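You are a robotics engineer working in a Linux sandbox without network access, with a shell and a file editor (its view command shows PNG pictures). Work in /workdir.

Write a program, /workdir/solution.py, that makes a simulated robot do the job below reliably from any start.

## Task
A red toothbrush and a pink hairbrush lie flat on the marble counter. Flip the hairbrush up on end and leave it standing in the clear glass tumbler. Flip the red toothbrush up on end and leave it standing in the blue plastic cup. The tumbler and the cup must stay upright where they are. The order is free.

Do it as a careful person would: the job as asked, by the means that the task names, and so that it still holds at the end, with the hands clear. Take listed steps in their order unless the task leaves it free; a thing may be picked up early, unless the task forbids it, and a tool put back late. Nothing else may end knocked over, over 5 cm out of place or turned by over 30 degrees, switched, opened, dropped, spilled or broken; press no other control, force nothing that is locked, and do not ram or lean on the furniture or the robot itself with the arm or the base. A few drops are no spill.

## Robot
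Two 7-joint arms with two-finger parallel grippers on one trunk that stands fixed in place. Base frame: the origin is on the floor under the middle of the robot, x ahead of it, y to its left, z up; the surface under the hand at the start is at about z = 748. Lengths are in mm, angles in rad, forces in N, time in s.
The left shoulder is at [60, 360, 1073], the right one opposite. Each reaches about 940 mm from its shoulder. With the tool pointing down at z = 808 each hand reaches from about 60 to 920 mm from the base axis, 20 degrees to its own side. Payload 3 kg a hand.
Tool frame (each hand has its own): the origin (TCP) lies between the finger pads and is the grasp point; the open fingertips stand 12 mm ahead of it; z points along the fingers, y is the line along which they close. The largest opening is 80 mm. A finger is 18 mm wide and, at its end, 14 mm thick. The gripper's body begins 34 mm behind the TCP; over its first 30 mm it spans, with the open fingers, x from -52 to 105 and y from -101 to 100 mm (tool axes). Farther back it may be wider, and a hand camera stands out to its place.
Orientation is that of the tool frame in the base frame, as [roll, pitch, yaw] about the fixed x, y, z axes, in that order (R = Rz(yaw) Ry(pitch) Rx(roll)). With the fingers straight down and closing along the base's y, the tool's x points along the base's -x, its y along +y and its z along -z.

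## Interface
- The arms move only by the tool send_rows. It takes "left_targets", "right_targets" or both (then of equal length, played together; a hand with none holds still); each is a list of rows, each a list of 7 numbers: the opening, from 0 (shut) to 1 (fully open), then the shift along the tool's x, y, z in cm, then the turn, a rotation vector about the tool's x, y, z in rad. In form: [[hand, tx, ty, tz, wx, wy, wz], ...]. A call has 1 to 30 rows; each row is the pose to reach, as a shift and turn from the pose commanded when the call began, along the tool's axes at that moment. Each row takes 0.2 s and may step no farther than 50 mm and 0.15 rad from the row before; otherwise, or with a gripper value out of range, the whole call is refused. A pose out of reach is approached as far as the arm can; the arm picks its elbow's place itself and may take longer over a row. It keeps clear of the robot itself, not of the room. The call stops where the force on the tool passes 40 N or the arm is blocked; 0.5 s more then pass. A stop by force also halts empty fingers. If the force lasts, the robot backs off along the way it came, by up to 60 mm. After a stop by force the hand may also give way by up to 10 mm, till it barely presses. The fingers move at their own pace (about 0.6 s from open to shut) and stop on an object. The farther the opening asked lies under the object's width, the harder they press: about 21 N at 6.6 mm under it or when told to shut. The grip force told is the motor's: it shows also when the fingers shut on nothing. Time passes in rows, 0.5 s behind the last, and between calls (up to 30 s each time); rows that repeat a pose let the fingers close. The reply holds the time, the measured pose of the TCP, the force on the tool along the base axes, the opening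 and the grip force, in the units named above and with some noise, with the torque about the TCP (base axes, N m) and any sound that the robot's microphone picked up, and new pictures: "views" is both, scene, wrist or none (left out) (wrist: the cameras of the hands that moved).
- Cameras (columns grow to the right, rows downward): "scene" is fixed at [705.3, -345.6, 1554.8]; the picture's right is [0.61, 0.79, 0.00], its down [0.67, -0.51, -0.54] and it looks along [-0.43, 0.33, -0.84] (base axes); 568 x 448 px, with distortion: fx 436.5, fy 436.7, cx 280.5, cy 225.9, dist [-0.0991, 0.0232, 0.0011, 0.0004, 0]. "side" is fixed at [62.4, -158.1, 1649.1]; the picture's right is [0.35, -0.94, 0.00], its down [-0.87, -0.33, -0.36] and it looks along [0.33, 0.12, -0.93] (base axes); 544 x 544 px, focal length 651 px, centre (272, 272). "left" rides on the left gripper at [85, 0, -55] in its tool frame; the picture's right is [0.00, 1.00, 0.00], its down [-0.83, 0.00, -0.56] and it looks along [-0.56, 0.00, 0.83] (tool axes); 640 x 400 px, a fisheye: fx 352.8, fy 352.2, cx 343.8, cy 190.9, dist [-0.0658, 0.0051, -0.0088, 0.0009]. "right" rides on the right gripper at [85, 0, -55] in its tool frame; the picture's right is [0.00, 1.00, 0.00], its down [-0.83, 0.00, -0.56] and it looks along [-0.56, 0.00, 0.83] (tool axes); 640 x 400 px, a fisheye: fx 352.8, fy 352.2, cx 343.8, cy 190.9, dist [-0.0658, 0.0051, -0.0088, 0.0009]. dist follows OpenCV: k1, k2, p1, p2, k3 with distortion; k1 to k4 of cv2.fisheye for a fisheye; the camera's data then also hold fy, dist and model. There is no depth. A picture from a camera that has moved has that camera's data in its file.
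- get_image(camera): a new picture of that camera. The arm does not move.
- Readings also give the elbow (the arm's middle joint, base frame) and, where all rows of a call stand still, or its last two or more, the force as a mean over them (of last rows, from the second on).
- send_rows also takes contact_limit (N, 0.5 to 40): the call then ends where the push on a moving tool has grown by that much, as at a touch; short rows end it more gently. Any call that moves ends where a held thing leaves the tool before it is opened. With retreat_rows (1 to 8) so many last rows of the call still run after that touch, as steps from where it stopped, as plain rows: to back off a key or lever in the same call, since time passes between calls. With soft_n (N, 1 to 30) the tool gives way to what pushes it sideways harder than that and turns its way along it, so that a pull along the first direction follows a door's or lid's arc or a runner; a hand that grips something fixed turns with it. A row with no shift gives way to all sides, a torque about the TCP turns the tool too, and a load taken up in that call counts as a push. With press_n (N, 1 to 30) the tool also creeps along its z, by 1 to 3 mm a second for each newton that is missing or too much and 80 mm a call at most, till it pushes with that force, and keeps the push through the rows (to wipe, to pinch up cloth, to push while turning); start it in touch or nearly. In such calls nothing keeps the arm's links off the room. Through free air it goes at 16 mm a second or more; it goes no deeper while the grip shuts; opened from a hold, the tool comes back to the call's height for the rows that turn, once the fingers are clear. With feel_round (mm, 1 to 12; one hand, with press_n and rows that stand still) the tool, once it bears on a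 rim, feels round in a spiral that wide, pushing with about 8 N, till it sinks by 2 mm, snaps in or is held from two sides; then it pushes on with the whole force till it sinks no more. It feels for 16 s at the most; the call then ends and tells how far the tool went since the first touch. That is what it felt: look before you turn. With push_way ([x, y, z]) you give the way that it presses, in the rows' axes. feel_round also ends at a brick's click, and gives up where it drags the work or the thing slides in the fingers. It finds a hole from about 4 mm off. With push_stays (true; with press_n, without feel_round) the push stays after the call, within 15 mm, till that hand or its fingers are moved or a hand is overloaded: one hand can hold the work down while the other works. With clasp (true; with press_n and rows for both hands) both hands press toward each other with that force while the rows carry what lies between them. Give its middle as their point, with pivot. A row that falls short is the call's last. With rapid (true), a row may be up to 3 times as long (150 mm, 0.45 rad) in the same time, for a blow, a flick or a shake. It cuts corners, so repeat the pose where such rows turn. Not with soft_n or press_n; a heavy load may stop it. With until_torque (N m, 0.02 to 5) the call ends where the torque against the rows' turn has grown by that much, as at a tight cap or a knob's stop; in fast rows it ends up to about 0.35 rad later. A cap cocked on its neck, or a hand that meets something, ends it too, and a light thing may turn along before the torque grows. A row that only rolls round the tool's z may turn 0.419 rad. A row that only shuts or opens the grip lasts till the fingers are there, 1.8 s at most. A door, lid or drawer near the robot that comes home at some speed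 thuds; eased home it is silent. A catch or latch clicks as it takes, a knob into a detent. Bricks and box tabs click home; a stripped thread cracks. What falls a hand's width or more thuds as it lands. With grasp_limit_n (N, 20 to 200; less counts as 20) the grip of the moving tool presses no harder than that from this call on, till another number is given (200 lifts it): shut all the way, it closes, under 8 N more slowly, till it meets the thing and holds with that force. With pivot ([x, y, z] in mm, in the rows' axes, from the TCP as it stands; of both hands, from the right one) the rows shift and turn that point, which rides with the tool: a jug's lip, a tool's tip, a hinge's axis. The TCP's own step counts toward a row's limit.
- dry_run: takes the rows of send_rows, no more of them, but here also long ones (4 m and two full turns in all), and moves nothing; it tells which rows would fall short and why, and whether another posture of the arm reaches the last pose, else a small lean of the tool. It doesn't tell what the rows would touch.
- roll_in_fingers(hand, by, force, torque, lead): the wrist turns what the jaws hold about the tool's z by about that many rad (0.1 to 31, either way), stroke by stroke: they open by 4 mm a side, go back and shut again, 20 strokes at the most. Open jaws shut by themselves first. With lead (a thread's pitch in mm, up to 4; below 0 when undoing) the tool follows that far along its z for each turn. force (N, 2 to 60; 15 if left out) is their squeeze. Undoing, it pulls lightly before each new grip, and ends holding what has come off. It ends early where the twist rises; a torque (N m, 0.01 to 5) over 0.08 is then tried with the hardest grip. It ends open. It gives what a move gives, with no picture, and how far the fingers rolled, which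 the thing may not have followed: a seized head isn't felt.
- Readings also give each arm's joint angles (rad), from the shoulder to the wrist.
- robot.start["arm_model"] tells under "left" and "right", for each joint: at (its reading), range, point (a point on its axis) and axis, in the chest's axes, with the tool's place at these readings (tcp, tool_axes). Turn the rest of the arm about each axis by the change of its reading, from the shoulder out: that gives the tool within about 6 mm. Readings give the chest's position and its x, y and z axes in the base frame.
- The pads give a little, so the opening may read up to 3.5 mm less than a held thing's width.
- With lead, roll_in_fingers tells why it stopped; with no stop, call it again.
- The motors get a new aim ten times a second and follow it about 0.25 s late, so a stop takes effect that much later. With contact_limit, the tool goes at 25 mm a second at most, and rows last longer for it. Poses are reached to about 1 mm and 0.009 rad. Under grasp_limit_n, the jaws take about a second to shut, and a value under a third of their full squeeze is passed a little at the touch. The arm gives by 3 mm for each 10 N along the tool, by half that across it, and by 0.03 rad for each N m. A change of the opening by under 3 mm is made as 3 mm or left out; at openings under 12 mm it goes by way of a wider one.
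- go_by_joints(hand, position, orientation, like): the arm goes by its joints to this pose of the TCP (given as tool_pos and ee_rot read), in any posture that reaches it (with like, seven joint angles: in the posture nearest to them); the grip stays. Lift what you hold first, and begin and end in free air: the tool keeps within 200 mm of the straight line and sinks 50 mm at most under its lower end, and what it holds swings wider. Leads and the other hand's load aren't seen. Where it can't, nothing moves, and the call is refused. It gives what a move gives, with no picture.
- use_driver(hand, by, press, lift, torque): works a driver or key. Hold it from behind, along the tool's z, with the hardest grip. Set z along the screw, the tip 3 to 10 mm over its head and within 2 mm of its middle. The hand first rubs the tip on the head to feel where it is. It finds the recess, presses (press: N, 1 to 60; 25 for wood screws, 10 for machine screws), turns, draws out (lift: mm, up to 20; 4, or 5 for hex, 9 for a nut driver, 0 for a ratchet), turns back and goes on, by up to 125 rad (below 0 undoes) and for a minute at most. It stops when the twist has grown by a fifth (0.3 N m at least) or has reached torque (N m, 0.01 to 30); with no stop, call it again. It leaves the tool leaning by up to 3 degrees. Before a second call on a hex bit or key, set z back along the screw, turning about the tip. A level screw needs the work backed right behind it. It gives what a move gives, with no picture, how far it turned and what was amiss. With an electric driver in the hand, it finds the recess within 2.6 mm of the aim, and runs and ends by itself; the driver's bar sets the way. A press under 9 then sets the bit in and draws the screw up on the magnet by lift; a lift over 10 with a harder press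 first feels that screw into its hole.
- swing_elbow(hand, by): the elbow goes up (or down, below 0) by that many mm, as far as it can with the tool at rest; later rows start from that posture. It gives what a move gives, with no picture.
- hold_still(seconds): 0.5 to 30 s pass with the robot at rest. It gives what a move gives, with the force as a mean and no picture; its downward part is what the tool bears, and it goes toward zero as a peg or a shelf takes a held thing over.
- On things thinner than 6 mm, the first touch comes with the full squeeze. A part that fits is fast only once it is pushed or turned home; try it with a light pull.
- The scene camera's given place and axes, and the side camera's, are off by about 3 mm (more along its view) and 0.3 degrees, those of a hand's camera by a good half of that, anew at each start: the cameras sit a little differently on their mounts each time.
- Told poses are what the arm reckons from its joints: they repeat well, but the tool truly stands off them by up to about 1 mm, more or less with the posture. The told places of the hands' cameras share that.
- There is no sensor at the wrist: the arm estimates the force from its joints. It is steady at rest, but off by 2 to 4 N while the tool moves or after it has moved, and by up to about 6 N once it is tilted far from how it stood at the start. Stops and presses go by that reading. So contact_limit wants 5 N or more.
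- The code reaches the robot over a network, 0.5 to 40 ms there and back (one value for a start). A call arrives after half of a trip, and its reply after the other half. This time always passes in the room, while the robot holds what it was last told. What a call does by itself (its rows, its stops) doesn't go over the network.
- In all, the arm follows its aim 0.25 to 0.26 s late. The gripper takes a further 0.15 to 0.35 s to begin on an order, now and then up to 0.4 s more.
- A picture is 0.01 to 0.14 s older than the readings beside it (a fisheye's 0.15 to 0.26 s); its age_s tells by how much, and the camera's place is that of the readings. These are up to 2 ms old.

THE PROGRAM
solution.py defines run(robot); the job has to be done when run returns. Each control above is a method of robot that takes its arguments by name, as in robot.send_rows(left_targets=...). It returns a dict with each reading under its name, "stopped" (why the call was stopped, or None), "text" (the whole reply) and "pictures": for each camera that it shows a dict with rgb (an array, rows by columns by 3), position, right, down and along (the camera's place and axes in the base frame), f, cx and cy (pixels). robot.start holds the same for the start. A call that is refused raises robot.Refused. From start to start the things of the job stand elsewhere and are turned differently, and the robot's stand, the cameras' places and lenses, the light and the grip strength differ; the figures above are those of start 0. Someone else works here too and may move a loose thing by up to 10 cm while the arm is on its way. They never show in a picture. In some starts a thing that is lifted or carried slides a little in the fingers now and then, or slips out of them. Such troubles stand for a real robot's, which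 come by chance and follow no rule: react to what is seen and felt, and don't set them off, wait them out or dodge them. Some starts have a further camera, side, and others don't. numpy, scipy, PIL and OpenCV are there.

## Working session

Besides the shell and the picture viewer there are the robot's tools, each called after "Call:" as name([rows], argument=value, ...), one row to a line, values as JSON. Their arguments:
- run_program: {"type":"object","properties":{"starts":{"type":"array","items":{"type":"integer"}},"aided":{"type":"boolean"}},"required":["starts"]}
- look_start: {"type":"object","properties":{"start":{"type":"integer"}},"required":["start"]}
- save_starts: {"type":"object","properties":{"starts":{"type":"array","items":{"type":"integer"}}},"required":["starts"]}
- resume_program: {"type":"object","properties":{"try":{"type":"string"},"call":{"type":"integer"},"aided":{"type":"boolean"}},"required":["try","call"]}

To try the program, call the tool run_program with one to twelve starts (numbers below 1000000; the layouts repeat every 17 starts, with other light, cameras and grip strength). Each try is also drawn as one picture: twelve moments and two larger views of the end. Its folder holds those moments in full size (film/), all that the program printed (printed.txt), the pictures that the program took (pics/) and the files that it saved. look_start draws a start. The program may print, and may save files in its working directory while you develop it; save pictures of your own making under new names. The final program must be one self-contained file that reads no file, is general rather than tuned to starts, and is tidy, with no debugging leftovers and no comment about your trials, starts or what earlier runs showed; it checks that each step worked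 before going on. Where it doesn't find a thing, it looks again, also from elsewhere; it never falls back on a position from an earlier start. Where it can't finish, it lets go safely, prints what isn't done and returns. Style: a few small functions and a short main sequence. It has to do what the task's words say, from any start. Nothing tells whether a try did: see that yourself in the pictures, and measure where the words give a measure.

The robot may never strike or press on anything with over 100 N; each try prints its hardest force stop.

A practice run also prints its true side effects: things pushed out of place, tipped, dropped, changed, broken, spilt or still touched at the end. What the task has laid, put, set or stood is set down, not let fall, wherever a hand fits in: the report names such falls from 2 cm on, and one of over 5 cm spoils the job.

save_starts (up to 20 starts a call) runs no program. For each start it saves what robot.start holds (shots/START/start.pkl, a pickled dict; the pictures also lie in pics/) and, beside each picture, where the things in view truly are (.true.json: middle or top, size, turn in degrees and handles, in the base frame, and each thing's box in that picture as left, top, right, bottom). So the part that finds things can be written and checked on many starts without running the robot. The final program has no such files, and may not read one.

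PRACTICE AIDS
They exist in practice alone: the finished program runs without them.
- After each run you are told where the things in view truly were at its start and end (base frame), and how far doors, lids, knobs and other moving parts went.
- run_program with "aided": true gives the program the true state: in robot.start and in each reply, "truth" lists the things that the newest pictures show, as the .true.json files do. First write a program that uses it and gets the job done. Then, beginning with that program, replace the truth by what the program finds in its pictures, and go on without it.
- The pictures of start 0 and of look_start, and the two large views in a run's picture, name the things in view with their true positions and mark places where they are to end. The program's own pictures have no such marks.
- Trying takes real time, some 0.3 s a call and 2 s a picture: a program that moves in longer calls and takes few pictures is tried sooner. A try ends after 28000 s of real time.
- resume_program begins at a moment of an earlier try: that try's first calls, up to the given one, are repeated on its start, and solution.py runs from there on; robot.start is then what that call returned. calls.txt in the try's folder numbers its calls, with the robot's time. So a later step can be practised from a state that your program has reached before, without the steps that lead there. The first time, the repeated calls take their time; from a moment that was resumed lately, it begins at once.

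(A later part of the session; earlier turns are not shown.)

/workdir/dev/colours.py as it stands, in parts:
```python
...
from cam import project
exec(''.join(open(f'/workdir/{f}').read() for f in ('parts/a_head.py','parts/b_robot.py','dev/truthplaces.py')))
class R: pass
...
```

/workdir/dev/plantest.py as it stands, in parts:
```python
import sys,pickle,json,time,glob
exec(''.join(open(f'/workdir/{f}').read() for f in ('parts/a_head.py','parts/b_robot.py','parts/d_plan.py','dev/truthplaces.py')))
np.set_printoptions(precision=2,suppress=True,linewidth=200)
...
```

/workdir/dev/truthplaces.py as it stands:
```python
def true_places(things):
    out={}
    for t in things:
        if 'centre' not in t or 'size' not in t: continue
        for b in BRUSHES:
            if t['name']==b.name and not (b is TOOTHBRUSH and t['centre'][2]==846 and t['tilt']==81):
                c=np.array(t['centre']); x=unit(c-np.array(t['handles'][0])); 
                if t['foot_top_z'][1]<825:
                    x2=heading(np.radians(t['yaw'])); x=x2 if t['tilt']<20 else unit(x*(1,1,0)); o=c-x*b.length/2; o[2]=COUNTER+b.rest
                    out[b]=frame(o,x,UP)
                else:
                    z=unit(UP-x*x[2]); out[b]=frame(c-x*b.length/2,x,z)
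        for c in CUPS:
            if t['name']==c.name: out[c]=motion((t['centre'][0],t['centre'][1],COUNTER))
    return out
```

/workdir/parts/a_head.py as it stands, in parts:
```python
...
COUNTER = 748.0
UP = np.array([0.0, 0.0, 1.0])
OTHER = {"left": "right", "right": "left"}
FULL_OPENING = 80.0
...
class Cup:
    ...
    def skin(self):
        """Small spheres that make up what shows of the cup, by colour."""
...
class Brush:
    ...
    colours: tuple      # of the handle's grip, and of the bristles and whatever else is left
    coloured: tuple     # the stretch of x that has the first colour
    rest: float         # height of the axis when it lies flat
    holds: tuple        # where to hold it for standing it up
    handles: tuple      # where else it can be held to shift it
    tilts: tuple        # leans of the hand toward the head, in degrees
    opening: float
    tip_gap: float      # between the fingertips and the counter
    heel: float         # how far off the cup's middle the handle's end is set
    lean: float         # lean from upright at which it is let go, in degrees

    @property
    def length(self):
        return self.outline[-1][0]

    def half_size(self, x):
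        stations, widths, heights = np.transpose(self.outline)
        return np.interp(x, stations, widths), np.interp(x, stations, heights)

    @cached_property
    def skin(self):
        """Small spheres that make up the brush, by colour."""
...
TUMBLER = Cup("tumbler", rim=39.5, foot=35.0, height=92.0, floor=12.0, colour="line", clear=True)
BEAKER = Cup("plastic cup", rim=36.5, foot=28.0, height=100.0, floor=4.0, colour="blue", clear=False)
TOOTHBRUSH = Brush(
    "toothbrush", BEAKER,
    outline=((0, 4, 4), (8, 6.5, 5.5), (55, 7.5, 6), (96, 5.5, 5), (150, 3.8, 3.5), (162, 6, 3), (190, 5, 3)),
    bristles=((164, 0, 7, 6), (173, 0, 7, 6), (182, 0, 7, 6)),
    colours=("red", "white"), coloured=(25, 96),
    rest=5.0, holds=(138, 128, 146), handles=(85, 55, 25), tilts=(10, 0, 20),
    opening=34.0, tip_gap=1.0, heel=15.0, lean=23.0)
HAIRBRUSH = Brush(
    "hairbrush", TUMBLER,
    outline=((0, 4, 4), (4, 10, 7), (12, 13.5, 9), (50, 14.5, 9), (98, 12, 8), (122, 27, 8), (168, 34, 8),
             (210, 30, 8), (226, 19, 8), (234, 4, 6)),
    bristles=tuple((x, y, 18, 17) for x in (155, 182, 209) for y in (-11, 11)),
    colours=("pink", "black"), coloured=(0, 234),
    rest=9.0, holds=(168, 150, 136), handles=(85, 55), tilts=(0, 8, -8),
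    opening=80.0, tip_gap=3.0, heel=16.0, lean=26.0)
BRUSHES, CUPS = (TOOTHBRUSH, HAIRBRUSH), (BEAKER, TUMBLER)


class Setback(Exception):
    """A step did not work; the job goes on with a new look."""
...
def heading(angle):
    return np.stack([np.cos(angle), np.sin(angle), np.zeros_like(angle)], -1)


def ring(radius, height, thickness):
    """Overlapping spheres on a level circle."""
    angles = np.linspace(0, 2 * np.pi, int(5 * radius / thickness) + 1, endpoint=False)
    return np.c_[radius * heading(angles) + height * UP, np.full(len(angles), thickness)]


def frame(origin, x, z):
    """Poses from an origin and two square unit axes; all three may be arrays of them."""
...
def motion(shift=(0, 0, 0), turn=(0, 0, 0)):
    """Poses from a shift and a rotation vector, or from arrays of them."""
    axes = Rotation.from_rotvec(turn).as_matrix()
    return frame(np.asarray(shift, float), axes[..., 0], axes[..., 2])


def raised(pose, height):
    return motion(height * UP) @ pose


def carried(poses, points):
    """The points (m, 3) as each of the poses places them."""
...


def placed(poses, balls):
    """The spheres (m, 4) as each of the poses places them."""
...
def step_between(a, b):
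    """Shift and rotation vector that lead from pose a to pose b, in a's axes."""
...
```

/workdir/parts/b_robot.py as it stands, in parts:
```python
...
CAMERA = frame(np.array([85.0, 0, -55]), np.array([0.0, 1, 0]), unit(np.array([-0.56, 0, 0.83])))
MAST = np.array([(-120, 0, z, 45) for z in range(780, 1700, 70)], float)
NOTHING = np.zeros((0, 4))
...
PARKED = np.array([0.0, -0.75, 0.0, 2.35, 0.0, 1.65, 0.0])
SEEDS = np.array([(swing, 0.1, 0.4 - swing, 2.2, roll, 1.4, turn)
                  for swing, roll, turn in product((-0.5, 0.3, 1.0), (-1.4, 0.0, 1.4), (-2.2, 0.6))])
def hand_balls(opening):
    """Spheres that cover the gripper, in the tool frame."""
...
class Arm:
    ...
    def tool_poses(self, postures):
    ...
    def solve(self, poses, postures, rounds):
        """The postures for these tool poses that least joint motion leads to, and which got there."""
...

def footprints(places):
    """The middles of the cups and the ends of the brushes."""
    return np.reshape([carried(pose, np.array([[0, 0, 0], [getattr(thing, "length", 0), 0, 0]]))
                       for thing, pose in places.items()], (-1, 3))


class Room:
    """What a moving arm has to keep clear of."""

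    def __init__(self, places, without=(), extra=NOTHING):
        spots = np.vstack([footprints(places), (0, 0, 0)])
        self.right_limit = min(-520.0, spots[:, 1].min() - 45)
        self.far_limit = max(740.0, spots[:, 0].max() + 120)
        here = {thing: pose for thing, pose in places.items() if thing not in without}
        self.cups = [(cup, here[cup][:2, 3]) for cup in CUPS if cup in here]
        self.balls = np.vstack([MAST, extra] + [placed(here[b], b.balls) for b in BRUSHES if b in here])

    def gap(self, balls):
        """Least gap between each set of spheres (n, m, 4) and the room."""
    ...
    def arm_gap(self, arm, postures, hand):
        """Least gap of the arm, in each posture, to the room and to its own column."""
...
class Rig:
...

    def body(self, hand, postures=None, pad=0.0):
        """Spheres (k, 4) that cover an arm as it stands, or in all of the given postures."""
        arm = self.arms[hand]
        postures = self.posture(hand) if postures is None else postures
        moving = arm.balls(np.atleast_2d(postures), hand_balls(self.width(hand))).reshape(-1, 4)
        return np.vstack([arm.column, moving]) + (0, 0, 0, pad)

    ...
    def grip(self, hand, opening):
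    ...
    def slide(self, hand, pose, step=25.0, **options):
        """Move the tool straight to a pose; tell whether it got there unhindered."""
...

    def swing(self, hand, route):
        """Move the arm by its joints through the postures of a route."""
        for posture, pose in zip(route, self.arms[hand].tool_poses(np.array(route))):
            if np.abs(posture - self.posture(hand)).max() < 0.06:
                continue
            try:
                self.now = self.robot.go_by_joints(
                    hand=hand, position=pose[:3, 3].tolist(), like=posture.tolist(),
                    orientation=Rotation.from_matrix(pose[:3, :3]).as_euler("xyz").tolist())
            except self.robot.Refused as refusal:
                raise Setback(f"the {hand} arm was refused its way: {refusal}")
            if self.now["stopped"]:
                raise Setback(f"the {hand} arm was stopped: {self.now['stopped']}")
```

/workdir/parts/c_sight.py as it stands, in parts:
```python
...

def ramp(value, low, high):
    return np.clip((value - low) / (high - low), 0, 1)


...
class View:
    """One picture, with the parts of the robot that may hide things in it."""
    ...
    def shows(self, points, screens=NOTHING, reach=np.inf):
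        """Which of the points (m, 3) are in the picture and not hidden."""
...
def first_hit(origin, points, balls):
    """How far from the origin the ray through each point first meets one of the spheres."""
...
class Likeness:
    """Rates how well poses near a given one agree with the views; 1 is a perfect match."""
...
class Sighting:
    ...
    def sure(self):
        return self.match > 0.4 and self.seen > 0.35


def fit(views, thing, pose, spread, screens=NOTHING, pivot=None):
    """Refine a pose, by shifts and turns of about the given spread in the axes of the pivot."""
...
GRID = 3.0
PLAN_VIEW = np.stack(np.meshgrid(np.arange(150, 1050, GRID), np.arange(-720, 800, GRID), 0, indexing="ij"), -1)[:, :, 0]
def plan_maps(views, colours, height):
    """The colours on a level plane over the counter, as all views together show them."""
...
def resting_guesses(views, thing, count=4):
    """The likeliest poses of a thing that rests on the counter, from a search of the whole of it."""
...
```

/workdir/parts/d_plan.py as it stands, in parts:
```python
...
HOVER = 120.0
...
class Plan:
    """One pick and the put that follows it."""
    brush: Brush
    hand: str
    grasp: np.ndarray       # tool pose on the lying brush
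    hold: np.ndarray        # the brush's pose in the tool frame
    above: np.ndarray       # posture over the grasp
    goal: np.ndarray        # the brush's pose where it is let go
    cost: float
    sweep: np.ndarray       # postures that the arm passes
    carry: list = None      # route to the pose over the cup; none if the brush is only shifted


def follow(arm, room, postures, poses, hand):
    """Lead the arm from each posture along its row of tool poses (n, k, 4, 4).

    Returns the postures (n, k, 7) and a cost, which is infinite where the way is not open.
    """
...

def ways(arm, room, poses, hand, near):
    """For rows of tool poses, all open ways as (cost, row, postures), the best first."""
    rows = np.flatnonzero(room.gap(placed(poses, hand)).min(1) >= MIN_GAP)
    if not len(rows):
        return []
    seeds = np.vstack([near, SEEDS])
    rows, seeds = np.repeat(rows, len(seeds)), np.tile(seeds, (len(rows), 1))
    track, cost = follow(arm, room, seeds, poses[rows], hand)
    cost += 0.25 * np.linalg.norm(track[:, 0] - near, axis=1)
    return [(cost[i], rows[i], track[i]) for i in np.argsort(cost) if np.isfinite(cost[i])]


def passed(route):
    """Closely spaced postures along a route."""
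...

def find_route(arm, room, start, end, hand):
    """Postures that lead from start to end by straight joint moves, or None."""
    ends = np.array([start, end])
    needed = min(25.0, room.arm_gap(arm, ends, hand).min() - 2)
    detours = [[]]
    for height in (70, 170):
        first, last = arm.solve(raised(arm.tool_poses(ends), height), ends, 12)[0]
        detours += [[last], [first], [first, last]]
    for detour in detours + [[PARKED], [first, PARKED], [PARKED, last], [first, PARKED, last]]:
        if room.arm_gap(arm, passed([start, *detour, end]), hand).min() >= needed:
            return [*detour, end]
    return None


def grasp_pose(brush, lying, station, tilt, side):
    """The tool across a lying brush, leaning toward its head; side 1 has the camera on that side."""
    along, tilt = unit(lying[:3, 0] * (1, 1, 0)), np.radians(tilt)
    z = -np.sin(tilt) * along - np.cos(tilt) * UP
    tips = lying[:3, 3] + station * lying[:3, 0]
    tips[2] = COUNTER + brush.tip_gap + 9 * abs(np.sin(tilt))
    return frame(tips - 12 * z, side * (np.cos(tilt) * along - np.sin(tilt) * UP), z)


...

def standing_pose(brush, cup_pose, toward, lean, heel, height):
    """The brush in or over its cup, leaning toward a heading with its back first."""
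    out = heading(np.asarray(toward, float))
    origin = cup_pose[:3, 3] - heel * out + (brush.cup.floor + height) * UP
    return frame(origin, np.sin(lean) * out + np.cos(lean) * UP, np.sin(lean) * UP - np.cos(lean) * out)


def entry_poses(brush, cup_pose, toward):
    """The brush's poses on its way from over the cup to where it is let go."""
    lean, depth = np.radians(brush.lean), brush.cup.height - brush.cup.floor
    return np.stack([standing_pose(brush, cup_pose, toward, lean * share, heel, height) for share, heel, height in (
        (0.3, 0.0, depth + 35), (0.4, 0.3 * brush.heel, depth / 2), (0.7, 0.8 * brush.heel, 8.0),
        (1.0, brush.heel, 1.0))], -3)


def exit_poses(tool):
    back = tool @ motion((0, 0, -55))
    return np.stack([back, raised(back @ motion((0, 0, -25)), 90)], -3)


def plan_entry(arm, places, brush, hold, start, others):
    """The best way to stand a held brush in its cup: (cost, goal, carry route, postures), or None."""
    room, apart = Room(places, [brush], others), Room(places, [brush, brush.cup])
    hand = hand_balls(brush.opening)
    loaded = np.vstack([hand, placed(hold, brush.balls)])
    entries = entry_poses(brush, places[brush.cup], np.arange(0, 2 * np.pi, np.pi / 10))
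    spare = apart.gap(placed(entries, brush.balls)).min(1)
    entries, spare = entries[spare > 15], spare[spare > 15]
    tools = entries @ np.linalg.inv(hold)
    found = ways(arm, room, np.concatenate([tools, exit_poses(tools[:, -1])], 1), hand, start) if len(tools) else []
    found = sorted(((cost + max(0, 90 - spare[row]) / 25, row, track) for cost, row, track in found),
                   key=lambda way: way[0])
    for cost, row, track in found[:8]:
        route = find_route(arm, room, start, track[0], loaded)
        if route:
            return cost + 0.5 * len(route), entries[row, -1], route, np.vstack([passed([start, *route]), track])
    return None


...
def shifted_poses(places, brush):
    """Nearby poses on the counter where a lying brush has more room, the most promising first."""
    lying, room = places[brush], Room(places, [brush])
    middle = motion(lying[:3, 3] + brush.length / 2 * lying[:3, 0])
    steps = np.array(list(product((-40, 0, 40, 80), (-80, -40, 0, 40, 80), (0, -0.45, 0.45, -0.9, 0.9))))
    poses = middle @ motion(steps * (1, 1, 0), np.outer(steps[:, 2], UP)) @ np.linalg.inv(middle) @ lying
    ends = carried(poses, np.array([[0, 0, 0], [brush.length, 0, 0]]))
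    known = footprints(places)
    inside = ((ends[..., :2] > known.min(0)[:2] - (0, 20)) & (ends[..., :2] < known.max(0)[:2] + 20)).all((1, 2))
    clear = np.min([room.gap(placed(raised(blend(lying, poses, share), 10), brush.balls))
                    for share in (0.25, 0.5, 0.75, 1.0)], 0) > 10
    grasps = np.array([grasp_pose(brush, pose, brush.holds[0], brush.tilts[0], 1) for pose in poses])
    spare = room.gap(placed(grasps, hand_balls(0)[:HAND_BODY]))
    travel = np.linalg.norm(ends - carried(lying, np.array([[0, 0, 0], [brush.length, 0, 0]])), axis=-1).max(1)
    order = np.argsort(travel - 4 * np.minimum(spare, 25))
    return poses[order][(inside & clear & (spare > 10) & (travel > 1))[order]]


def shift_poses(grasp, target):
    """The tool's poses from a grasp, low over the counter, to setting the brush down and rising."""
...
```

```bash
cd /workdir && python - <<'E'
p='parts/a_head.py'; s=open(p).read()
s=s.replace("heel=15.0, lean=23.0","heel=14.0, lean=22.0, repose=29.0").replace("heel=16.0, lean=26.0","heel=15.0, lean=25.0, repose=35.0")
s=s.replace("    lean: float         # lean from upright at which it is let go, in degrees\n","    lean: float         # lean from upright at which it is let go, in degrees\n    repose: float       # lean at which it rests on the rim, in degrees\n")
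s=s.replace("BRUSHES, CUPS = (TOOTHBRUSH, HAIRBRUSH), (BEAKER, TUMBLER)\n",'BRUSHES, CUPS = (TOOTHBRUSH, HAIRBRUSH), (BEAKER, TUMBLER)\nCLOTH = "far right corner of the cloth"\n')
s+='''

def standing_pose(brush, cup_pose, toward, lean, heel, height):
    """The brush in or over its cup, leaning toward a heading with its back first."""
    out = heading(np.asarray(toward, float))
    origin = cup_pose[:3, 3] - heel * out + (brush.cup.floor + height) * UP
    return frame(origin, np.sin(lean) * out + np.cos(lean) * UP, np.sin(lean) * UP - np.cos(lean) * out)


def ends(thing, poses):
    """Both ends of a brush, or twice the middle of a cup's foot."""
    return carried(poses, np.array([[0, 0, 0], [getattr(thing, "length", 0), 0, 0]]))


def apart(thing, a, b):
    """How far the thing's ends lie apart in two poses."""
    return np.linalg.norm(ends(thing, a) - ends(thing, b), axis=-1).max(-1)


def upright(pose):
    return pose[2, 0] > 0.55


def stands(places, brush):
    """Whether the brush stands on the bottom of its cup."""
    if brush not in places or brush.cup not in places:
        return False
    x, y, z = places[brush][:3, 3] - places[brush.cup][:3, 3]
    return upright(places[brush]) and np.hypot(x, y) < brush.cup.rim and z < brush.cup.floor + 25
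'''
open(p,'w').write(s)

p='parts/b_robot.py'; s=open(p).read()
a=s.index('def footprints'); b=s.index('        here = {thing')
s=s[:a]+'''def footprints(places):
    """The middles of the cups and the ends of the brushes."""
    return np.reshape([ends(thing, pose) for thing, pose in places.items() if thing != CLOTH], (-1, 3))


class Room:
    """What a moving arm has to keep clear of.

    A wall bounds the counter on the right, and bottles stand along its back. It counts as free only as
    far as the things and the cloth lie on it.
    """

    def __init__(self, places, without=(), extra=NOTHING):
        spots = np.vstack([footprints(places) + (50, -15, 0), (735, -525, 0)]
                          + [places[CLOTH][:3, 3] - (10, 0, 0)] * (CLOTH in places) if CLOTH in places else
                          [footprints(places) + (50, -15, 0), (735, -525, 0)])
        self.far_limit, self.right_limit = spots[:, 0].max(), spots[:, 1].min()
'''+s[b:]
s=s.replace('''        spots = np.vstack([footprints(places) + (50, -15, 0), (735, -525, 0)]
                          + [places[CLOTH][:3, 3] - (10, 0, 0)] * (CLOTH in places) if CLOTH in places else
                          [footprints(places) + (50, -15, 0), (735, -525, 0)])
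''','''        corner = places.get(CLOTH, np.eye(4))[:3, 3]
        spots = np.vstack([footprints(places) + (50, -15, 0), corner - (10, 0, 0), (735, -525, 0)])
''')
a=s.index('    def swing(self')
s=s[:a]+'''    def swing(self, hand, route, stride=1.3):
        """Move the arm by its joints through the postures of a route, in shorter moves where refused."""
        for goal in route:
            start = self.posture(hand)
            count = int(np.ceil((np.abs(goal - start).max() - 0.03) / stride))
            postures = np.linspace(start, goal, count + 1)
            for posture, pose in list(zip(postures, self.arms[hand].tool_poses(postures)))[1:]:
                try:
                    self.now = self.robot.go_by_joints(
                        hand=hand, position=pose[:3, 3].tolist(), like=posture.tolist(),
                        orientation=Rotation.from_matrix(pose[:3, :3]).as_euler("xyz").tolist())
                except self.robot.Refused as refusal:
                    if stride < 0.2:
                        raise Setback(f"the {hand} arm was refused its way: {refusal}")
                    self.swing(hand, [posture], stride / 3)
                if self.now["stopped"]:
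                    raise Setback(f"the {hand} arm was stopped: {self.now['stopped']}")
                if self.opening[hand] == 0 and not self.holds(hand):
                    raise Setback("the brush slipped out of the fingers")
'''
s=s.replace('''    def body(self, hand''','''    def holds(self, hand):
        return self.opening[hand] == 0 and self.width(hand) > 2.5

    def body(self, hand''')
open(p,'w').write(s)

p='parts/c_sight.py'; s=open(p).read()
s=s.replace('''        return self.match > 0.4 and self.seen > 0.35''','''        return self.match > 0.35 and self.seen > 0.3 and self.evidence > 0.04''')
s+='''

def standing_guesses(views, brush, cup_pose, screens, count=3):
    """The likeliest poses of a brush that leans in its cup."""
    poses = standing_pose(brush, cup_pose, np.arange(0, 2 * np.pi, np.pi / 10), np.radians(brush.repose),
                          brush.heel + 5, 2)
    scores = [Likeness(views, brush, pose, screens)(pose[None])[0] for pose in poses]
    return list(poses[np.argsort(scores)[-count:]])


def screens_of(places, thing):
    """Spheres that cover the other things that may hide this one."""
    solid = {BEAKER: BEAKER.skin["blue"], TOOTHBRUSH: TOOTHBRUSH.balls, HAIRBRUSH: HAIRBRUSH.balls}
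    return np.vstack([NOTHING] + [placed(places[other], balls) for other, balls in solid.items()
                                  if other in places and other is not thing])


def settle(views, thing, guess, screens):
    """Refine a guess in those ways in which the thing can move where it rests."""
    if thing in CUPS:
        return fit(views, thing, guess, (6, 6, 0, 0, 0, 0), screens)
    return fit(views, thing, guess, (4, 5, 5, 0.4, 0.08, 0.1) if upright(guess) else (7, 6, 0, 0, 0, 0.08), screens)


def locate(views, places, thing):
    """Find a thing, first where it last was and then anywhere; note its place and tell whether it was found."""
    screens, sightings = screens_of(places, thing), []
    if thing in places:
        sightings.append(settle(views, thing, places[thing], screens))
    if not any(sighting.sure and sighting.match > GOOD_MATCH[thing] for sighting in sightings):
        guesses = resting_guesses(views, thing)
        if thing in BRUSHES and thing.cup in places:
            guesses += standing_guesses(views, thing, places[thing.cup], screens)
        sightings += [settle(views, thing, guess, screens) for guess in guesses]
    best = max(sightings, key=lambda sighting: sighting.evidence)
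    if thing in BRUSHES and not upright(best.pose):
        reverse = best.pose @ motion((sum(thing.coloured), 0, 0), np.pi * UP)
        best = max(best, settle(views, thing, reverse, screens), key=lambda sighting: sighting.evidence)
    if best.sure:
        places[thing] = best.pose
    return best.sure


def locate_cloth(views, places):
    """Note how far the cloth reaches to the right and to the back, if it shows."""
    mask = (plan_maps(views, ["cloth"], 2)[0] > 0.5).astype(np.uint8)
    count, _, boxes, _ = cv2.connectedComponentsWithStats(cv2.morphologyEx(mask, cv2.MORPH_OPEN, np.ones((5, 5))))
    if count > 1:
        column, row, _, rows, area = max(boxes[1:], key=lambda box: box[4])
        if area * GRID ** 2 > 150 ** 2:
            places[CLOTH] = motion(PLAN_VIEW[row + rows - 1, column] + COUNTER * UP)
'''
s=s.replace("def ramp(value","GOOD_MATCH = {TUMBLER: 0.4, BEAKER: 0.7, TOOTHBRUSH: 0.6, HAIRBRUSH: 0.65}\n\n\ndef ramp(value")
open(p,'w').write(s)

p='parts/d_plan.py'; s=open(p).read()
a=s.index('def standing_pose'); b=s.index('def entry_poses'); s=s[:a]+s[b:]
a=s.index('def find_route'); b=s.index('def grasp_pose')
s=s[:a]+'''def find_route(arm, room, start, end, hand, tries=0):
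    """Postures that lead from start to end by straight joint moves, or None.

    The plain detours come first, then so many by way of scattered postures.
    """
    both = np.array([start, end])
    at_ends = room.arm_gap(arm, both, hand).min() - 2
    detours = [[]]
    for height in (70, 170):
        first, last = arm.solve(raised(arm.tool_poses(both), height), both, 12)[0]
        detours += [[last], [first], [first, last]]
    random = np.random.default_rng(0)
    scattered = random.dirichlet((1, 1, 1), tries) @ (start, end, PARKED) + random.normal(0, 0.35, (tries, 7))
    for via in [PARKED, *np.clip(scattered, arm.low + 0.1, arm.high - 0.1)]:
        detours += [[via], [first, via], [via, last], [first, via, last]]
    for needed in (25.0, 8.0) if tries else (25.0,):
        for detour in detours:
            if room.arm_gap(arm, passed([start, *detour, end]), hand).min() >= min(needed, at_ends):
                return [*detour, end]
    return None


def thinned(balls, cell=45.0):
    """Fewer spheres in place of many that overlap."""
    balls = balls[np.argsort(-balls[:, 3])]
    return balls[np.unique(np.floor(balls[:, :3] / cell), axis=0, return_index=True)[1]]


def plan_look(arm, room, targets, screens=NOTHING, side=UP):
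    """A posture from which the hand's camera has a free view of the targets, best from that side, or None."""
    turn, rise, distance, roll = np.transpose(list(product(
        np.arange(0, 2 * np.pi, np.pi / 6), np.radians((28, 45, 65)), (330, 450), (1, -1))))
    out = np.cos(rise)[:, None] * heading(turn) + np.outer(np.sin(rise), UP)
    cameras = frame(targets.mean(0) + distance[:, None] * out, roll[:, None] * heading(turn + np.pi / 2), -out)
    hidden = np.array([np.mean(first_hit(origin, targets, screens) < np.linalg.norm(targets - origin, axis=1))
                       for origin in cameras[:, :3, 3]])
    flaws = 6 * hidden + 2.5 * (1 - np.abs(out @ side)) + distance / 200
    found = ways(arm, room, (cameras @ np.linalg.inv(CAMERA))[:, None], hand_balls(FULL_OPENING), PARKED, SEEDS[:0])
    return min(((cost + flaws[row], track[0]) for cost, row, track in found if hidden[row] < 0.6),
               key=lambda way: way[0], default=(0, None))[1]


'''+s[b:]
s=s.replace("def ways(arm, room, poses, hand, near):","def ways(arm, room, poses, hand, near, seeds=SEEDS):").replace("seeds = np.vstack([near, SEEDS])","seeds = np.vstack([near, seeds])")
s=s.replace("room, apart = Room(places, [brush], others), Room(places, [brush, brush.cup])","room, around = Room(places, [brush], others), Room(places, [brush, brush.cup])").replace("spare = apart.gap(","spare = around.gap(")
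s=s.replace('''    ends = carried(poses, np.array([[0, 0, 0], [brush.length, 0, 0]]))
    known = footprints(places)
    inside = ((ends[..., :2] > known.min(0)[:2] - (0, 20)) & (ends[..., :2] < known.max(0)[:2] + 20)).all((1, 2))
''','''    tips, known = ends(brush, poses)[..., :2], footprints(places)[:, :2]
    inside = ((tips > known.min(0) - (0, 20)) & (tips < known.max(0) + 20)).all((1, 2))
''').replace("travel = np.linalg.norm(ends - carried(lying, np.array([[0, 0, 0], [brush.length, 0, 0]])), axis=-1).max(1)","travel = apart(brush, poses, lying)")
open(p,'w').write(s)
E
cat > parts/e_job.py <<'E'


# ---------------------------------------------------------------- the job

ROUNDS = 16
LOOKOUTS = ((400, -200), (400, 200), (650, -350), (650, 100), (450, 550), (250, 0))


def look(rig, cameras):
    """New views from those of the cameras that there are."""
    screens = np.vstack([MAST] + [rig.body(hand) for hand in OTHER])
    return [View(rig.robot.get_image(camera=camera)["pictures"][camera], screens)
            for camera in cameras if camera in rig.robot.start["pictures"]]


def travel(rig, places, hand, posture, without=(), load=NOTHING):
    """Bring an arm to a posture, clear of the things and of the other arm."""
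    room = Room(places, without, rig.body(OTHER[hand], pad=15))
    shape = np.vstack([hand_balls(rig.width(hand)), load])
    route = find_route(rig.arms[hand], room, rig.posture(hand), posture, shape, tries=40)
    if route is None:
        raise Setback(f"no free way was found for the {hand} arm")
    rig.swing(hand, route)


def park(rig, places):
    """Raise both arms to their own sides, where their cameras overlook the counter."""
    blocked = []
    for hand in OTHER:
        try:
            travel(rig, places, hand, PARKED)
        except Setback:
            blocked.append(hand)
    for hand in blocked:
        travel(rig, places, hand, PARKED)
    for hand in OTHER:
        if rig.opening[hand] < FULL_OPENING:
            rig.grip(hand, FULL_OPENING)


def survey(rig, places):
    """Find all things anew, from further lookouts if need be; returns those that were not found."""
    park(rig, places)
    views = look(rig, ("left", "right", "scene", "side"))
    if CLOTH not in places:
        locate_cloth(views, places)
    missing = [thing for thing in CUPS + BRUSHES if not locate(views, places, thing)]
    for x, y in LOOKOUTS:
        hand = "left" if y > 0 else "right"
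        room = Room(places, extra=rig.body(OTHER[hand], pad=30))
        posture = plan_look(rig.arms[hand], room, np.array([[x, y, COUNTER + 50]])) if missing else None
        if posture is not None:
            travel(rig, places, hand, posture)
            views += look(rig, (hand,))
            park(rig, places)
            missing = [thing for thing in missing if not locate(views, places, thing)]
    return missing


def post_watcher(rig, places, plan):
    """Set the idle arm's camera where it will see the brush go into its cup."""
    hand, brush = OTHER[plan.hand], plan.brush
    hover = entry_poses(brush, places[brush.cup], plan.toward)[0]
    targets = np.vstack([carried(hover, np.outer(np.linspace(0, 110, 5), (1, 0, 0))),
                         carried(places[brush.cup], ring(brush.cup.rim, brush.cup.height, 35)[:, :3])])
    room = Room(places, extra=thinned(rig.body(plan.hand, np.vstack([PARKED, plan.sweep]), pad=30)))
    screens = np.vstack([rig.body(plan.hand, plan.carry[-1]), screens_of(places, brush.cup)])
    posture = plan_look(rig.arms[hand], room, targets, screens, heading(plan.toward + np.pi / 2))
    if posture is not None:
        travel(rig, places, hand, posture)


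def pick(rig, places, plan):
    """Come down on the brush, looking at it twice on the way, and lift it."""
    hand, brush, planned = plan.hand, plan.brush, places[plan.brush]
    rig.grip(hand, brush.opening)
    travel(rig, places, hand, plan.above)
    for height, options in ((brush.clearance, {}), (0, {"contact_limit": 10, "step": 8})):
        if not locate(look(rig, (hand,)), places, brush) or apart(brush, places[brush], planned) > 20:
            raise Setback(f"the {brush.name} no longer lies where it did")
        plan.grasp = places[brush] @ np.linalg.inv(plan.hold)
        if not rig.slide(hand, raised(plan.grasp, height), **options):
            if height or np.linalg.norm(step_between(rig.pose(hand), plan.grasp)[0]) > 6:
                raise Setback(f"the way down to the {brush.name} was blocked")
            rig.slide(hand, raised(rig.pose(hand), 1.5))
    plan.hold = np.linalg.inv(rig.pose(hand)) @ places[brush]
    rig.grip(hand, 0)
    width = 2 * brush.half_size(np.linalg.inv(plan.hold)[0, 3])[0]
    if not rig.holds(hand) or abs(rig.width(hand) - width) > 4 + 0.1 * width:
        rig.grip(hand, brush.opening)
        raise Setback(f"the fingers missed the {brush.name}")


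def carry(rig, plan, pose, **options):
    """Move the held brush straight to a tool pose; tell how far short it stopped."""
    rig.slide(plan.hand, pose, **options)
    if not rig.holds(plan.hand):
        raise Setback(f"the {plan.brush.name} slipped out of the fingers")
    return np.linalg.norm(step_between(rig.pose(plan.hand), pose)[0])


def watch(rig, places, plan):
    """Look how the brush sits in the fingers and where its cup stands."""
    brush, tool, views = plan.brush, rig.pose(plan.hand), []
    for cameras in (("left", "right"), ("scene", "side")):
        views += look(rig, cameras)
        places[brush] = tool @ plan.hold
        cup_found = locate(views, places, brush.cup)
        held = find_held(views, brush, tool, plan.hold, screens_of(places, brush))
        if cup_found and held.sure:
            places[brush], plan.hold = held.pose, np.linalg.inv(tool) @ held.pose
            return
    raise Setback(f"the {brush.name} or its cup could not be made out")


def insert(rig, places, plan):
    """Lower the held brush into its cup, looking twice on the way; tell whether it reached the bottom."""
    hand, brush = plan.hand, plan.brush
    for stage in (0, 2):
        watch(rig, places, plan)
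        poses = entry_poses(brush, places[brush.cup], plan.toward)
        tools = poses @ np.linalg.inv(plan.hold)
        room = Room(places, [brush], rig.body(OTHER[hand]))
        _, cost = follow(rig.arms[hand], room, rig.posture(hand)[None], tools[None, stage:], hand_balls(brush.opening))
        if np.isinf(cost[0]) or apart(brush, places[brush], poses[stage // 2]) > 30:
            return False
        if any(carry(rig, plan, tool, contact_limit=8) > 10 for tool in tools[stage:stage + 2]):
            return False
    places[brush] = rig.pose(hand) @ plan.hold
    return True


def lift_clear(rig, plan):
    """Raise the held brush till its lower end is higher than the cups."""
    tool = rig.pose(plan.hand)
    lowest = ends(plan.brush, tool @ plan.hold)[:, 2].min()
    carry(rig, plan, raised(tool, max(COUNTER + BEAKER.height + 25 - lowest, 0)))


def stand(rig, places, plan):
    """Turn the held brush up on end and set it into its cup."""
    hand, brush = plan.hand, plan.brush
    carry(rig, plan, raised(plan.grasp, HOVER))
    for _ in range(4):
        rig.swing(hand, plan.carry)
        if insert(rig, places, plan):
            return
        lift_clear(rig, plan)
        entry = plan_entry(rig.arms[hand], places, brush, plan.hold, rig.posture(hand), rig.body(OTHER[hand], pad=10))
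        if entry is None:
            break
        _, plan.goal, plan.carry, _ = entry
    raise Setback(f"the {brush.name} did not go into the {brush.cup.name}")


def shift(rig, places, plan):
    """Lay the held brush down a little aside."""
    poses = shift_poses(plan.grasp, plan.goal @ np.linalg.inv(plan.hold))
    for pose in poses[[0, 3]]:
        carry(rig, plan, pose)
    carry(rig, plan, poses[4], contact_limit=10, step=6)
    places[plan.brush] = plan.goal


def lay_back(rig, places, plan):
    """Lay the held brush down where it was taken from, or failing that under the hand."""
    try:
        lift_clear(rig, plan)
        travel(rig, places, plan.hand, plan.above, [plan.brush], placed(plan.hold, plan.brush.balls))
        target = plan.grasp
    except Setback:
        target = raised(rig.pose(plan.hand), plan.grasp[2, 3] - rig.pose(plan.hand)[2, 3])
    if rig.holds(plan.hand):
        rig.slide(plan.hand, target, contact_limit=10)


def let_go(rig, places, plan):
    """Open the fingers and draw the hand away."""
    hand, brush = plan.hand, plan.brush
    rig.grip(hand, brush.opening)
    tool, room = rig.pose(hand), Room(places, [brush], rig.body(OTHER[hand]))
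    for poses in (exit_poses(tool), raised(tool, 100)[None], raised(tool, 50)[None]):
        _, cost = follow(rig.arms[hand], room, rig.posture(hand)[None], poses[None], hand_balls(brush.opening))
        if np.isfinite(cost[0]):
            for pose in poses:
                rig.slide(hand, pose)
            return


def carry_out(rig, places, plan):
    """Pick a brush and put it; whatever happens, end with the hand empty."""
    if plan.carry:
        post_watcher(rig, places, plan)
    try:
        pick(rig, places, plan)
        (stand if plan.carry else shift)(rig, places, plan)
    except Setback as setback:
        print(f"Setback: {setback}.")
        if rig.holds(plan.hand):
            lay_back(rig, places, plan)
    let_go(rig, places, plan)
    locate(look(rig, OTHER), places, plan.brush)


def next_plan(rig, places, missing):
    """A plan for a brush that still lies on the counter, or None."""
    lying = [brush for brush in BRUSHES
             if brush not in missing and brush.cup not in missing and not upright(places[brush])]
    for planner, brush in product((plan_standing, plan_shift), lying):
        plan = planner(rig, places, brush)
        if plan:
            return plan
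    return None


def run(robot):
    rig, places, undone = Rig(robot), {}, BRUSHES
    for remaining in range(ROUNDS, -1, -1):
        try:
            missing = survey(rig, places)
            undone = [b for b in BRUSHES if b in missing or b.cup in missing or not stands(places, b)]
            plan = next_plan(rig, places, missing) if remaining else None
            if plan is None:
                break
            carry_out(rig, places, plan)
        except Setback as setback:
            print(f"Setback: {setback}.")
    for brush in BRUSHES:
        print(f"Not done: the {brush.name} was not seen standing in the {brush.cup.name}." if brush in undone
              else f"Done: the {brush.name} stands in the {brush.cup.name}.")
E
python - <<'E'
p='/workdir/parts/c_sight.py'; s=open(p).read()
s=s.replace('''def locate_cloth(''','''def find_held(views, brush, tool, hold, screens):
    """A held brush's pose; it may have slid or swivelled between the finger pads."""
    sightings = []
    for swivel in (0, 0.25, -0.25, 0.5, -0.5, 0.8, -0.8):
        guess = tool @ motion(turn=(0, swivel, 0)) @ hold
        sightings.append(fit(views, brush, guess, (5, 0.7, 2.5, 0.06, 0.08, 0.015), screens, tool))
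        if sightings[0].match > GOOD_MATCH[brush]:
            break
    return max(sightings, key=lambda sighting: sighting.evidence)


def locate_cloth(''')
open(p,'w').write(s)
p='/workdir/parts/d_plan.py'; s=open(p).read()
s=s.replace('''none if the brush is only shifted
''','''none if the brush is only shifted

    @property
    def toward(self):
        """The heading toward which the standing brush leans."""
        return np.arctan2(self.goal[1, 0], self.goal[0, 0])
''')
open(p,'w').write(s)
p='/workdir/parts/a_head.py'; s=open(p).read()
s=s.replace("    heel: float ","    clearance: float    # height over the grasp at which the fingers are still above it\n    heel: float ")
s=s.replace("tip_gap=1.0,","tip_gap=1.0, clearance=25.0,").replace("tip_gap=3.0,","tip_gap=3.0, clearance=45.0,")
open(p,'w').write(s)
E
cat > dev/tail.py <<'E'


# ---- dev logging
import pickle, builtins, time as _time, traceback
np.set_printoptions(precision=2,suppress=True,linewidth=200)
LOG=[]; _tr=open('trace.txt','w'); G={}
def tr(*a): builtins.print('%6.1f'%G['rig'].now['clock'] if 'rig' in G else '',*a,file=_tr,flush=True)
def print(*a): tr(*a); builtins.print(*a)
class Proxy:
    def __init__(s,r): s.r=r; s.start=r.start; s.Refused=r.Refused
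    def get_image(s,camera):
        r=s.r.get_image(camera=camera); G.setdefault('truth',{}).update(true_places(r.get('truth',[])))
        LOG.append(dict(tag=G.get('tag'),cam=camera,pic=r['pictures'][camera],truth=r.get('truth'),now={k:v for k,v in G['rig'].now.items() if k not in('pictures','truth','text')},places={getattr(k,'name',k):v for k,v in G.get('places',{}).items()}))
        return r
    def __getattr__(s,n):
        def call(**k):
            try: r=getattr(s.r,n)(**k)
            except s.Refused as e: tr('   refused',n,str(e)[:150]); raise
            if r['stopped']: tr('   stopped',n,r['stopped'])
            if 'like' in k and np.abs(np.array(r[k['hand']+'_joint angles'])-k['like']).max()>0.12: tr('   posture off',np.array(r[k['hand']+'_joint angles'])-k['like'])
            return r
        return call
_Rig=Rig
class Rig(_Rig):
    def __init__(s,r): super().__init__(r); G['rig']=s
def _wrap(name):
    f=globals()[name]
    def g(*a,**k):
        G['tag']=name; t=_time.process_time()
        if len(a)>1 and isinstance(a[1],dict): G['places']=a[1]
        r=f(*a,**k)
        if name=='next_plan' and r:
            H=np.linalg.inv(r.hold); tr('PLAN',r.brush.name,r.hand,'stand' if r.carry else 'shift','cost %.1f d %.0f tilt %.0f side %d toward %.0f cpu %.1f'%(r.cost,H[0,3],np.degrees(np.arcsin(-H[0,2])),np.sign(H[0,0]),np.degrees(r.toward),_time.process_time()-t))
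        elif name=='post_watcher': h=OTHER[a[2].hand]; tr(' watcher at',((a[0].pose(h)@CAMERA)[:3,3]-a[1][a[2].brush.cup][:3,3]).round(),'cpu %.1f'%(_time.process_time()-t))
        elif name in('pick','insert','lay_back','shift'): tr(' '+name,r,'w',a[0].width(a[2].hand))
        elif name=='survey': tr('SURVEY missing',[x.name for x in r],'cpu %.1f'%(_time.process_time()-t))
        return r
    globals()[name]=g
for _n in('survey','next_plan','post_watcher','pick','insert','shift','lay_back','let_go'): _wrap(_n)
def _err(t,p):
    q=G.get('truth',{}).get(t)
    if q is None: return ''
    return 'err %s'%((p[:2,3]-q[:2,3]) if t in CUPS else (ends(t,p)-ends(t,q)).ravel()).round()
_settle=settle
def settle(*a):
    r=_settle(*a); G['S'].append(r); return r
_locate=locate
def locate(views,places,t):
    G['S']=[]; old=places.get(t); r=_locate(views,places,t); b=max(G['S'],key=lambda s:s.evidence)
    tr('  ',G['tag'],t.name[:5],'OK' if r else 'NO','n%d m%.2f s%.1f e%.2f'%(len(G['S']),b.match,b.seen,b.evidence),b.pose[:3,3].round(),b.pose[:3,0] if t in BRUSHES else '','d%.0f'%apart(t,old,b.pose) if old is not None else '',_err(t,b.pose))
    return r
_held=find_held
def find_held(views,t,tool,hold,screens):
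    b=_held(views,t,tool,hold,screens); s,w=step_between(hold,np.linalg.inv(tool)@b.pose)
    tr('   held m%.2f s%.1f e%.2f'%(b.match,b.seen,b.evidence),'butt',s.round(1),'deg',np.degrees(w).round(1),_err(t,b.pose))
    LOG[-1].update(hold=hold,held=b.pose)
    return b
_run=run
def run(robot):
    try: _run(Proxy(robot))
    except Exception: tr(traceback.format_exc()); raise
    finally: pickle.dump(LOG,open('log.pkl','wb'))
E
cat > build.sh <<'E'
#!/bin/bash
cd /workdir; cat parts/*.py > solution.py
[ "$1" = dev ] && { echo; echo; cat dev/truthplaces.py dev/tail.py; } >> solution.py
python -m py_compile solution.py && wc -l solution.py
E
chmod +x build.sh; ./build.sh dev; python -m pyflakes solution.py 2>/dev/null | head
```

```text
1171 solution.py
```

Call:
run_program(starts=[0,3,13], aided=true)

```text
start 0: the program ran to its end; ended at 380 s after 292 calls; force stops 0; side effects: none; picture: runs/012_start0/film.png
truly, at the start (base frame, mm): hairbrush middle [401.0, 42.0, 768.0], turned -18.0 degrees; tumbler top [442.0, -230.0, 760.0], turned -19.0 degrees; toothbrush middle [323.0, -176.0, 756.0], turned -66.0 degrees; beaker top [551.0, -220.0, 752.0], turned -90.0 degrees; tumbler middle [442.0, -230.0, 794.0], turned -19.0 degrees; plastic cup middle [551.0, -220.0, 798.0], turned -90.0 degrees; blue cloth middle [609.0, -434.0, 749.0], its own corners [[462.0, -579.0, 749.0], [743.0, -581.0, 749.0], [751.0, -298.0, 749.0], [470.0, -295.0, 749.0]], 100% lying open; top vanity drawer middle [498.0, -283.0, 653.0], slid to 0.0 (shut 0.0, open 575.0)
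truly, at the end (base frame, mm): hairbrush middle [424.0, 111.0, 768.0], turned -1.0 degrees; tumbler top [442.0, -230.0, 760.0], turned -19.0 degrees; toothbrush middle [323.0, -176.0, 756.0], turned -66.0 degrees; beaker top [551.0, -220.0, 752.0], turned -90.0 degrees
truly, parts that move: top vanity drawer slides from 0 (shut) to 575 (open) mm: 0 at the start, 0 to 0 on the way, 0 at the end; soap pump bottle pump slides from 0 (shut) to 13 (open) mm: -0 at the start, -0 to -0 on the way, -0 at the end; second vanity drawer slides from 0 (shut) to 575 (open) mm: 0 at the start, 0 to 0 on the way, 0 at the end; socket switch turns from -7 (shut) to 7 (open) degrees: -7 at the start, -7 to -7 on the way, -7 at the end; pop-up drain stopper slides from 0 (shut) to 10 (open) mm: -0 at the start, -0 to -0 on the way, -0 at the end; spray bottle trigger turns from 0 (shut) to 20 (open) degrees: -0 at the start, -0 to -0 on the way, -0 at the end
Setback: the hairbrush no longer lies where it did.
Setback: the hairbrush no longer lies where it did.
Setback: the hairbrush no longer lies where it did.
Setback: the hairbrush no longer lies where it did.
Setback: the hairbrush no longer lies where it did.
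Setback: the hairbrush no longer lies where it did.
Setback: the hairbrush no longer lies where it did.
Setback: the hairbrush no longer lies where it did.
Setback: the hairbrush no longer lies where it did.
Setback: the hairbrush no longer lies where it did.
Setback: the hairbrush no longer lies where it did.
Setback: the hairbrush no longer lies where it did.
Setback: the hairbrush no longer lies where it did.
Setback: the hairbrush no longer lies where it did.
Setback: the hairbrush no longer lies where it did.
Setback: the hairbrush no longer lies where it did.
Not done: the toothbrush was not seen standing in the plastic cup.
Not done: the hairbrush was not seen standing in the tumbler.

start 3: the program ran to its end; ended at 54 s after 40 calls; force stops 0; side effects: none; picture: runs/012_start3/film.png
truly, at the start (base frame, mm): hairbrush middle [323.0, 138.0, 768.0], turned -78.0 degrees; tumbler top [463.0, 116.0, 760.0], turned 129.0 degrees; toothbrush middle [384.0, -161.0, 756.0], turned 26.0 degrees; beaker top [387.0, -355.0, 752.0], turned 45.0 degrees; plastic cup middle [387.0, -355.0, 798.0], turned 45.0 degrees; socket switch middle [670.0, -535.0, 1147.0], turned to -7.0 degrees (shut -7.0, open 7.0); tumbler middle [463.0, 116.0, 794.0], turned 129.0 degrees; blue cloth middle [659.0, -384.0, 749.0], its own corners [[512.0, -529.0, 749.0], [793.0, -531.0, 749.0], [801.0, -248.0, 749.0], [520.0, -245.0, 749.0]], 100% lying open; top vanity drawer middle [548.0, -233.0, 653.0], slid to 0.0 (shut 0.0, open 575.0); soap pump bottle pump middle [947.0, -10.0, 906.0], slid to -0.0 (shut 0.0, open 13.0); spray bottle trigger middle [883.0, -467.0, 973.0], turned to -0.0 degrees (shut 0.0, open 20.0)
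truly, at the end (base frame, mm): hairbrush middle [323.0, 138.0, 768.0], turned -78.0 degrees; tumbler top [463.0, 116.0, 760.0], turned 129.0 degrees; toothbrush middle [389.0, -373.0, 838.0], turned -89.0 degrees; beaker top [387.0, -355.0, 752.0], turned 45.0 degrees; plastic cup middle [387.0, -355.0, 798.0], turned 45.0 degrees
truly, parts that move: socket switch turns from -7 (shut) to 7 (open) degrees: -7 at the start, -7 to -7 on the way, -7 at the end; top vanity drawer slides from 0 (shut) to 575 (open) mm: 0 at the start, 0 to 0 on the way, 0 at the end; soap pump bottle pump slides from 0 (shut) to 13 (open) mm: -0 at the start, -0 to -0 on the way, -0 at the end; spray bottle trigger turns from 0 (shut) to 20 (open) degrees: -0 at the start, -0 to -0 on the way, -0 at the end; second vanity drawer slides from 0 (shut) to 575 (open) mm: 0 at the start, 0 to 0 on the way, 0 at the end; third vanity drawer slides from 0 (shut) to 575 (open) mm: 0 at the start, 0 to 0 on the way, 0 at the end
Done: the toothbrush stands in the plastic cup.
Not done: the hairbrush was not seen standing in the tumbler.

start 13: the program ran to its end; ended at 556 s after 372 calls; force stops 0; side effects: none; picture: runs/012_start13/film.png
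truly, at the start (base frame, mm): hairbrush middle [499.0, 354.0, 768.0], turned 34.0 degrees; tumbler top [539.0, 95.0, 760.0], turned -2.0 degrees; toothbrush middle [445.0, -309.0, 756.0], turned -55.0 degrees; beaker top [408.0, -47.0, 752.0], turned 97.0 degrees; tumbler middle [539.0, 95.0, 794.0], turned -2.0 degrees; plastic cup middle [408.0, -47.0, 798.0], turned 97.0 degrees; blue cloth middle [709.0, -384.0, 749.0], its own corners [[562.0, -529.0, 749.0], [843.0, -531.0, 749.0], [851.0, -248.0, 749.0], [569.0, -245.0, 749.0]], 100% lying open; top vanity drawer middle [598.0, -233.0, 653.0], slid to 0.0 (shut 0.0, open 575.0); bar of soap middle [885.0, -150.0, 772.0], turned -81.0 degrees; soap dish middle [885.0, -150.0, 760.0], turned -85.0 degrees; lid middle [995.0, -135.0, 949.0], turned -80.0 degrees; sponge middle [898.0, -287.0, 764.0]
truly, at the end (base frame, mm): hairbrush middle [499.0, 354.0, 768.0], turned 34.0 degrees; tumbler top [539.0, 95.0, 760.0], turned -2.0 degrees; toothbrush middle [423.0, -57.0, 838.0], turned -42.0 degrees; beaker top [407.0, -47.0, 752.0], turned 98.0 degrees
truly, parts that move: top vanity drawer slides from 0 (shut) to 575 (open) mm: 0 at the start, 0 to 0 on the way, 0 at the end; second vanity drawer slides from 0 (shut) to 575 (open) mm: 0 at the start, 0 to 0 on the way, 0 at the end; third vanity drawer slides from 0 (shut) to 575 (open) mm: 0 at the start, 0 to 0 on the way, 0 at the end; socket switch turns from -7 (shut) to 7 (open) degrees: -7 at the start, -7 to -7 on the way, -7 at the end; spray bottle trigger turns from 0 (shut) to 20 (open) degrees: -0 at the start, -0 to -0 on the way, -0 at the end; soap pump bottle pump slides from 0 (shut) to 13 (open) mm: -0 at the start, -0 to -0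 on the way, -0 at the end; pop-up drain stopper slides from 0 (shut) to 10 (open) mm: -0 at the start, -0 to -0 on the way, -0 at the end
Setback: the right arm was stopped: stopped (right hand): the held thing left the tool; the commanded pose is now the measured one.
Setback: the right arm was stopped: stopped (right hand): the held thing left the tool; the commanded pose is now the measured one.
Setback: the right arm was stopped: stopped (right hand): the held thing left the tool; the commanded pose is now the measured one.
Setback: the toothbrush no longer lies where it did.
Setback: the hairbrush no longer lies where it did.
Setback: the hairbrush no longer lies where it did.
Setback: the hairbrush no longer lies where it did.
Setback: the hairbrush no longer lies where it did.
Setback: the hairbrush no longer lies where it did.
Setback: the hairbrush no longer lies where it did.
Setback: the hairbrush no longer lies where it did.
Setback: the hairbrush no longer lies where it did.
Setback: the hairbrush no longer lies where it did.
Setback: the hairbrush no longer lies where it did.
Setback: the hairbrush no longer lies where it did.
Done: the toothbrush stands in the plastic cup.
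Not done: the hairbrush was not seen standing in the tumbler.
```

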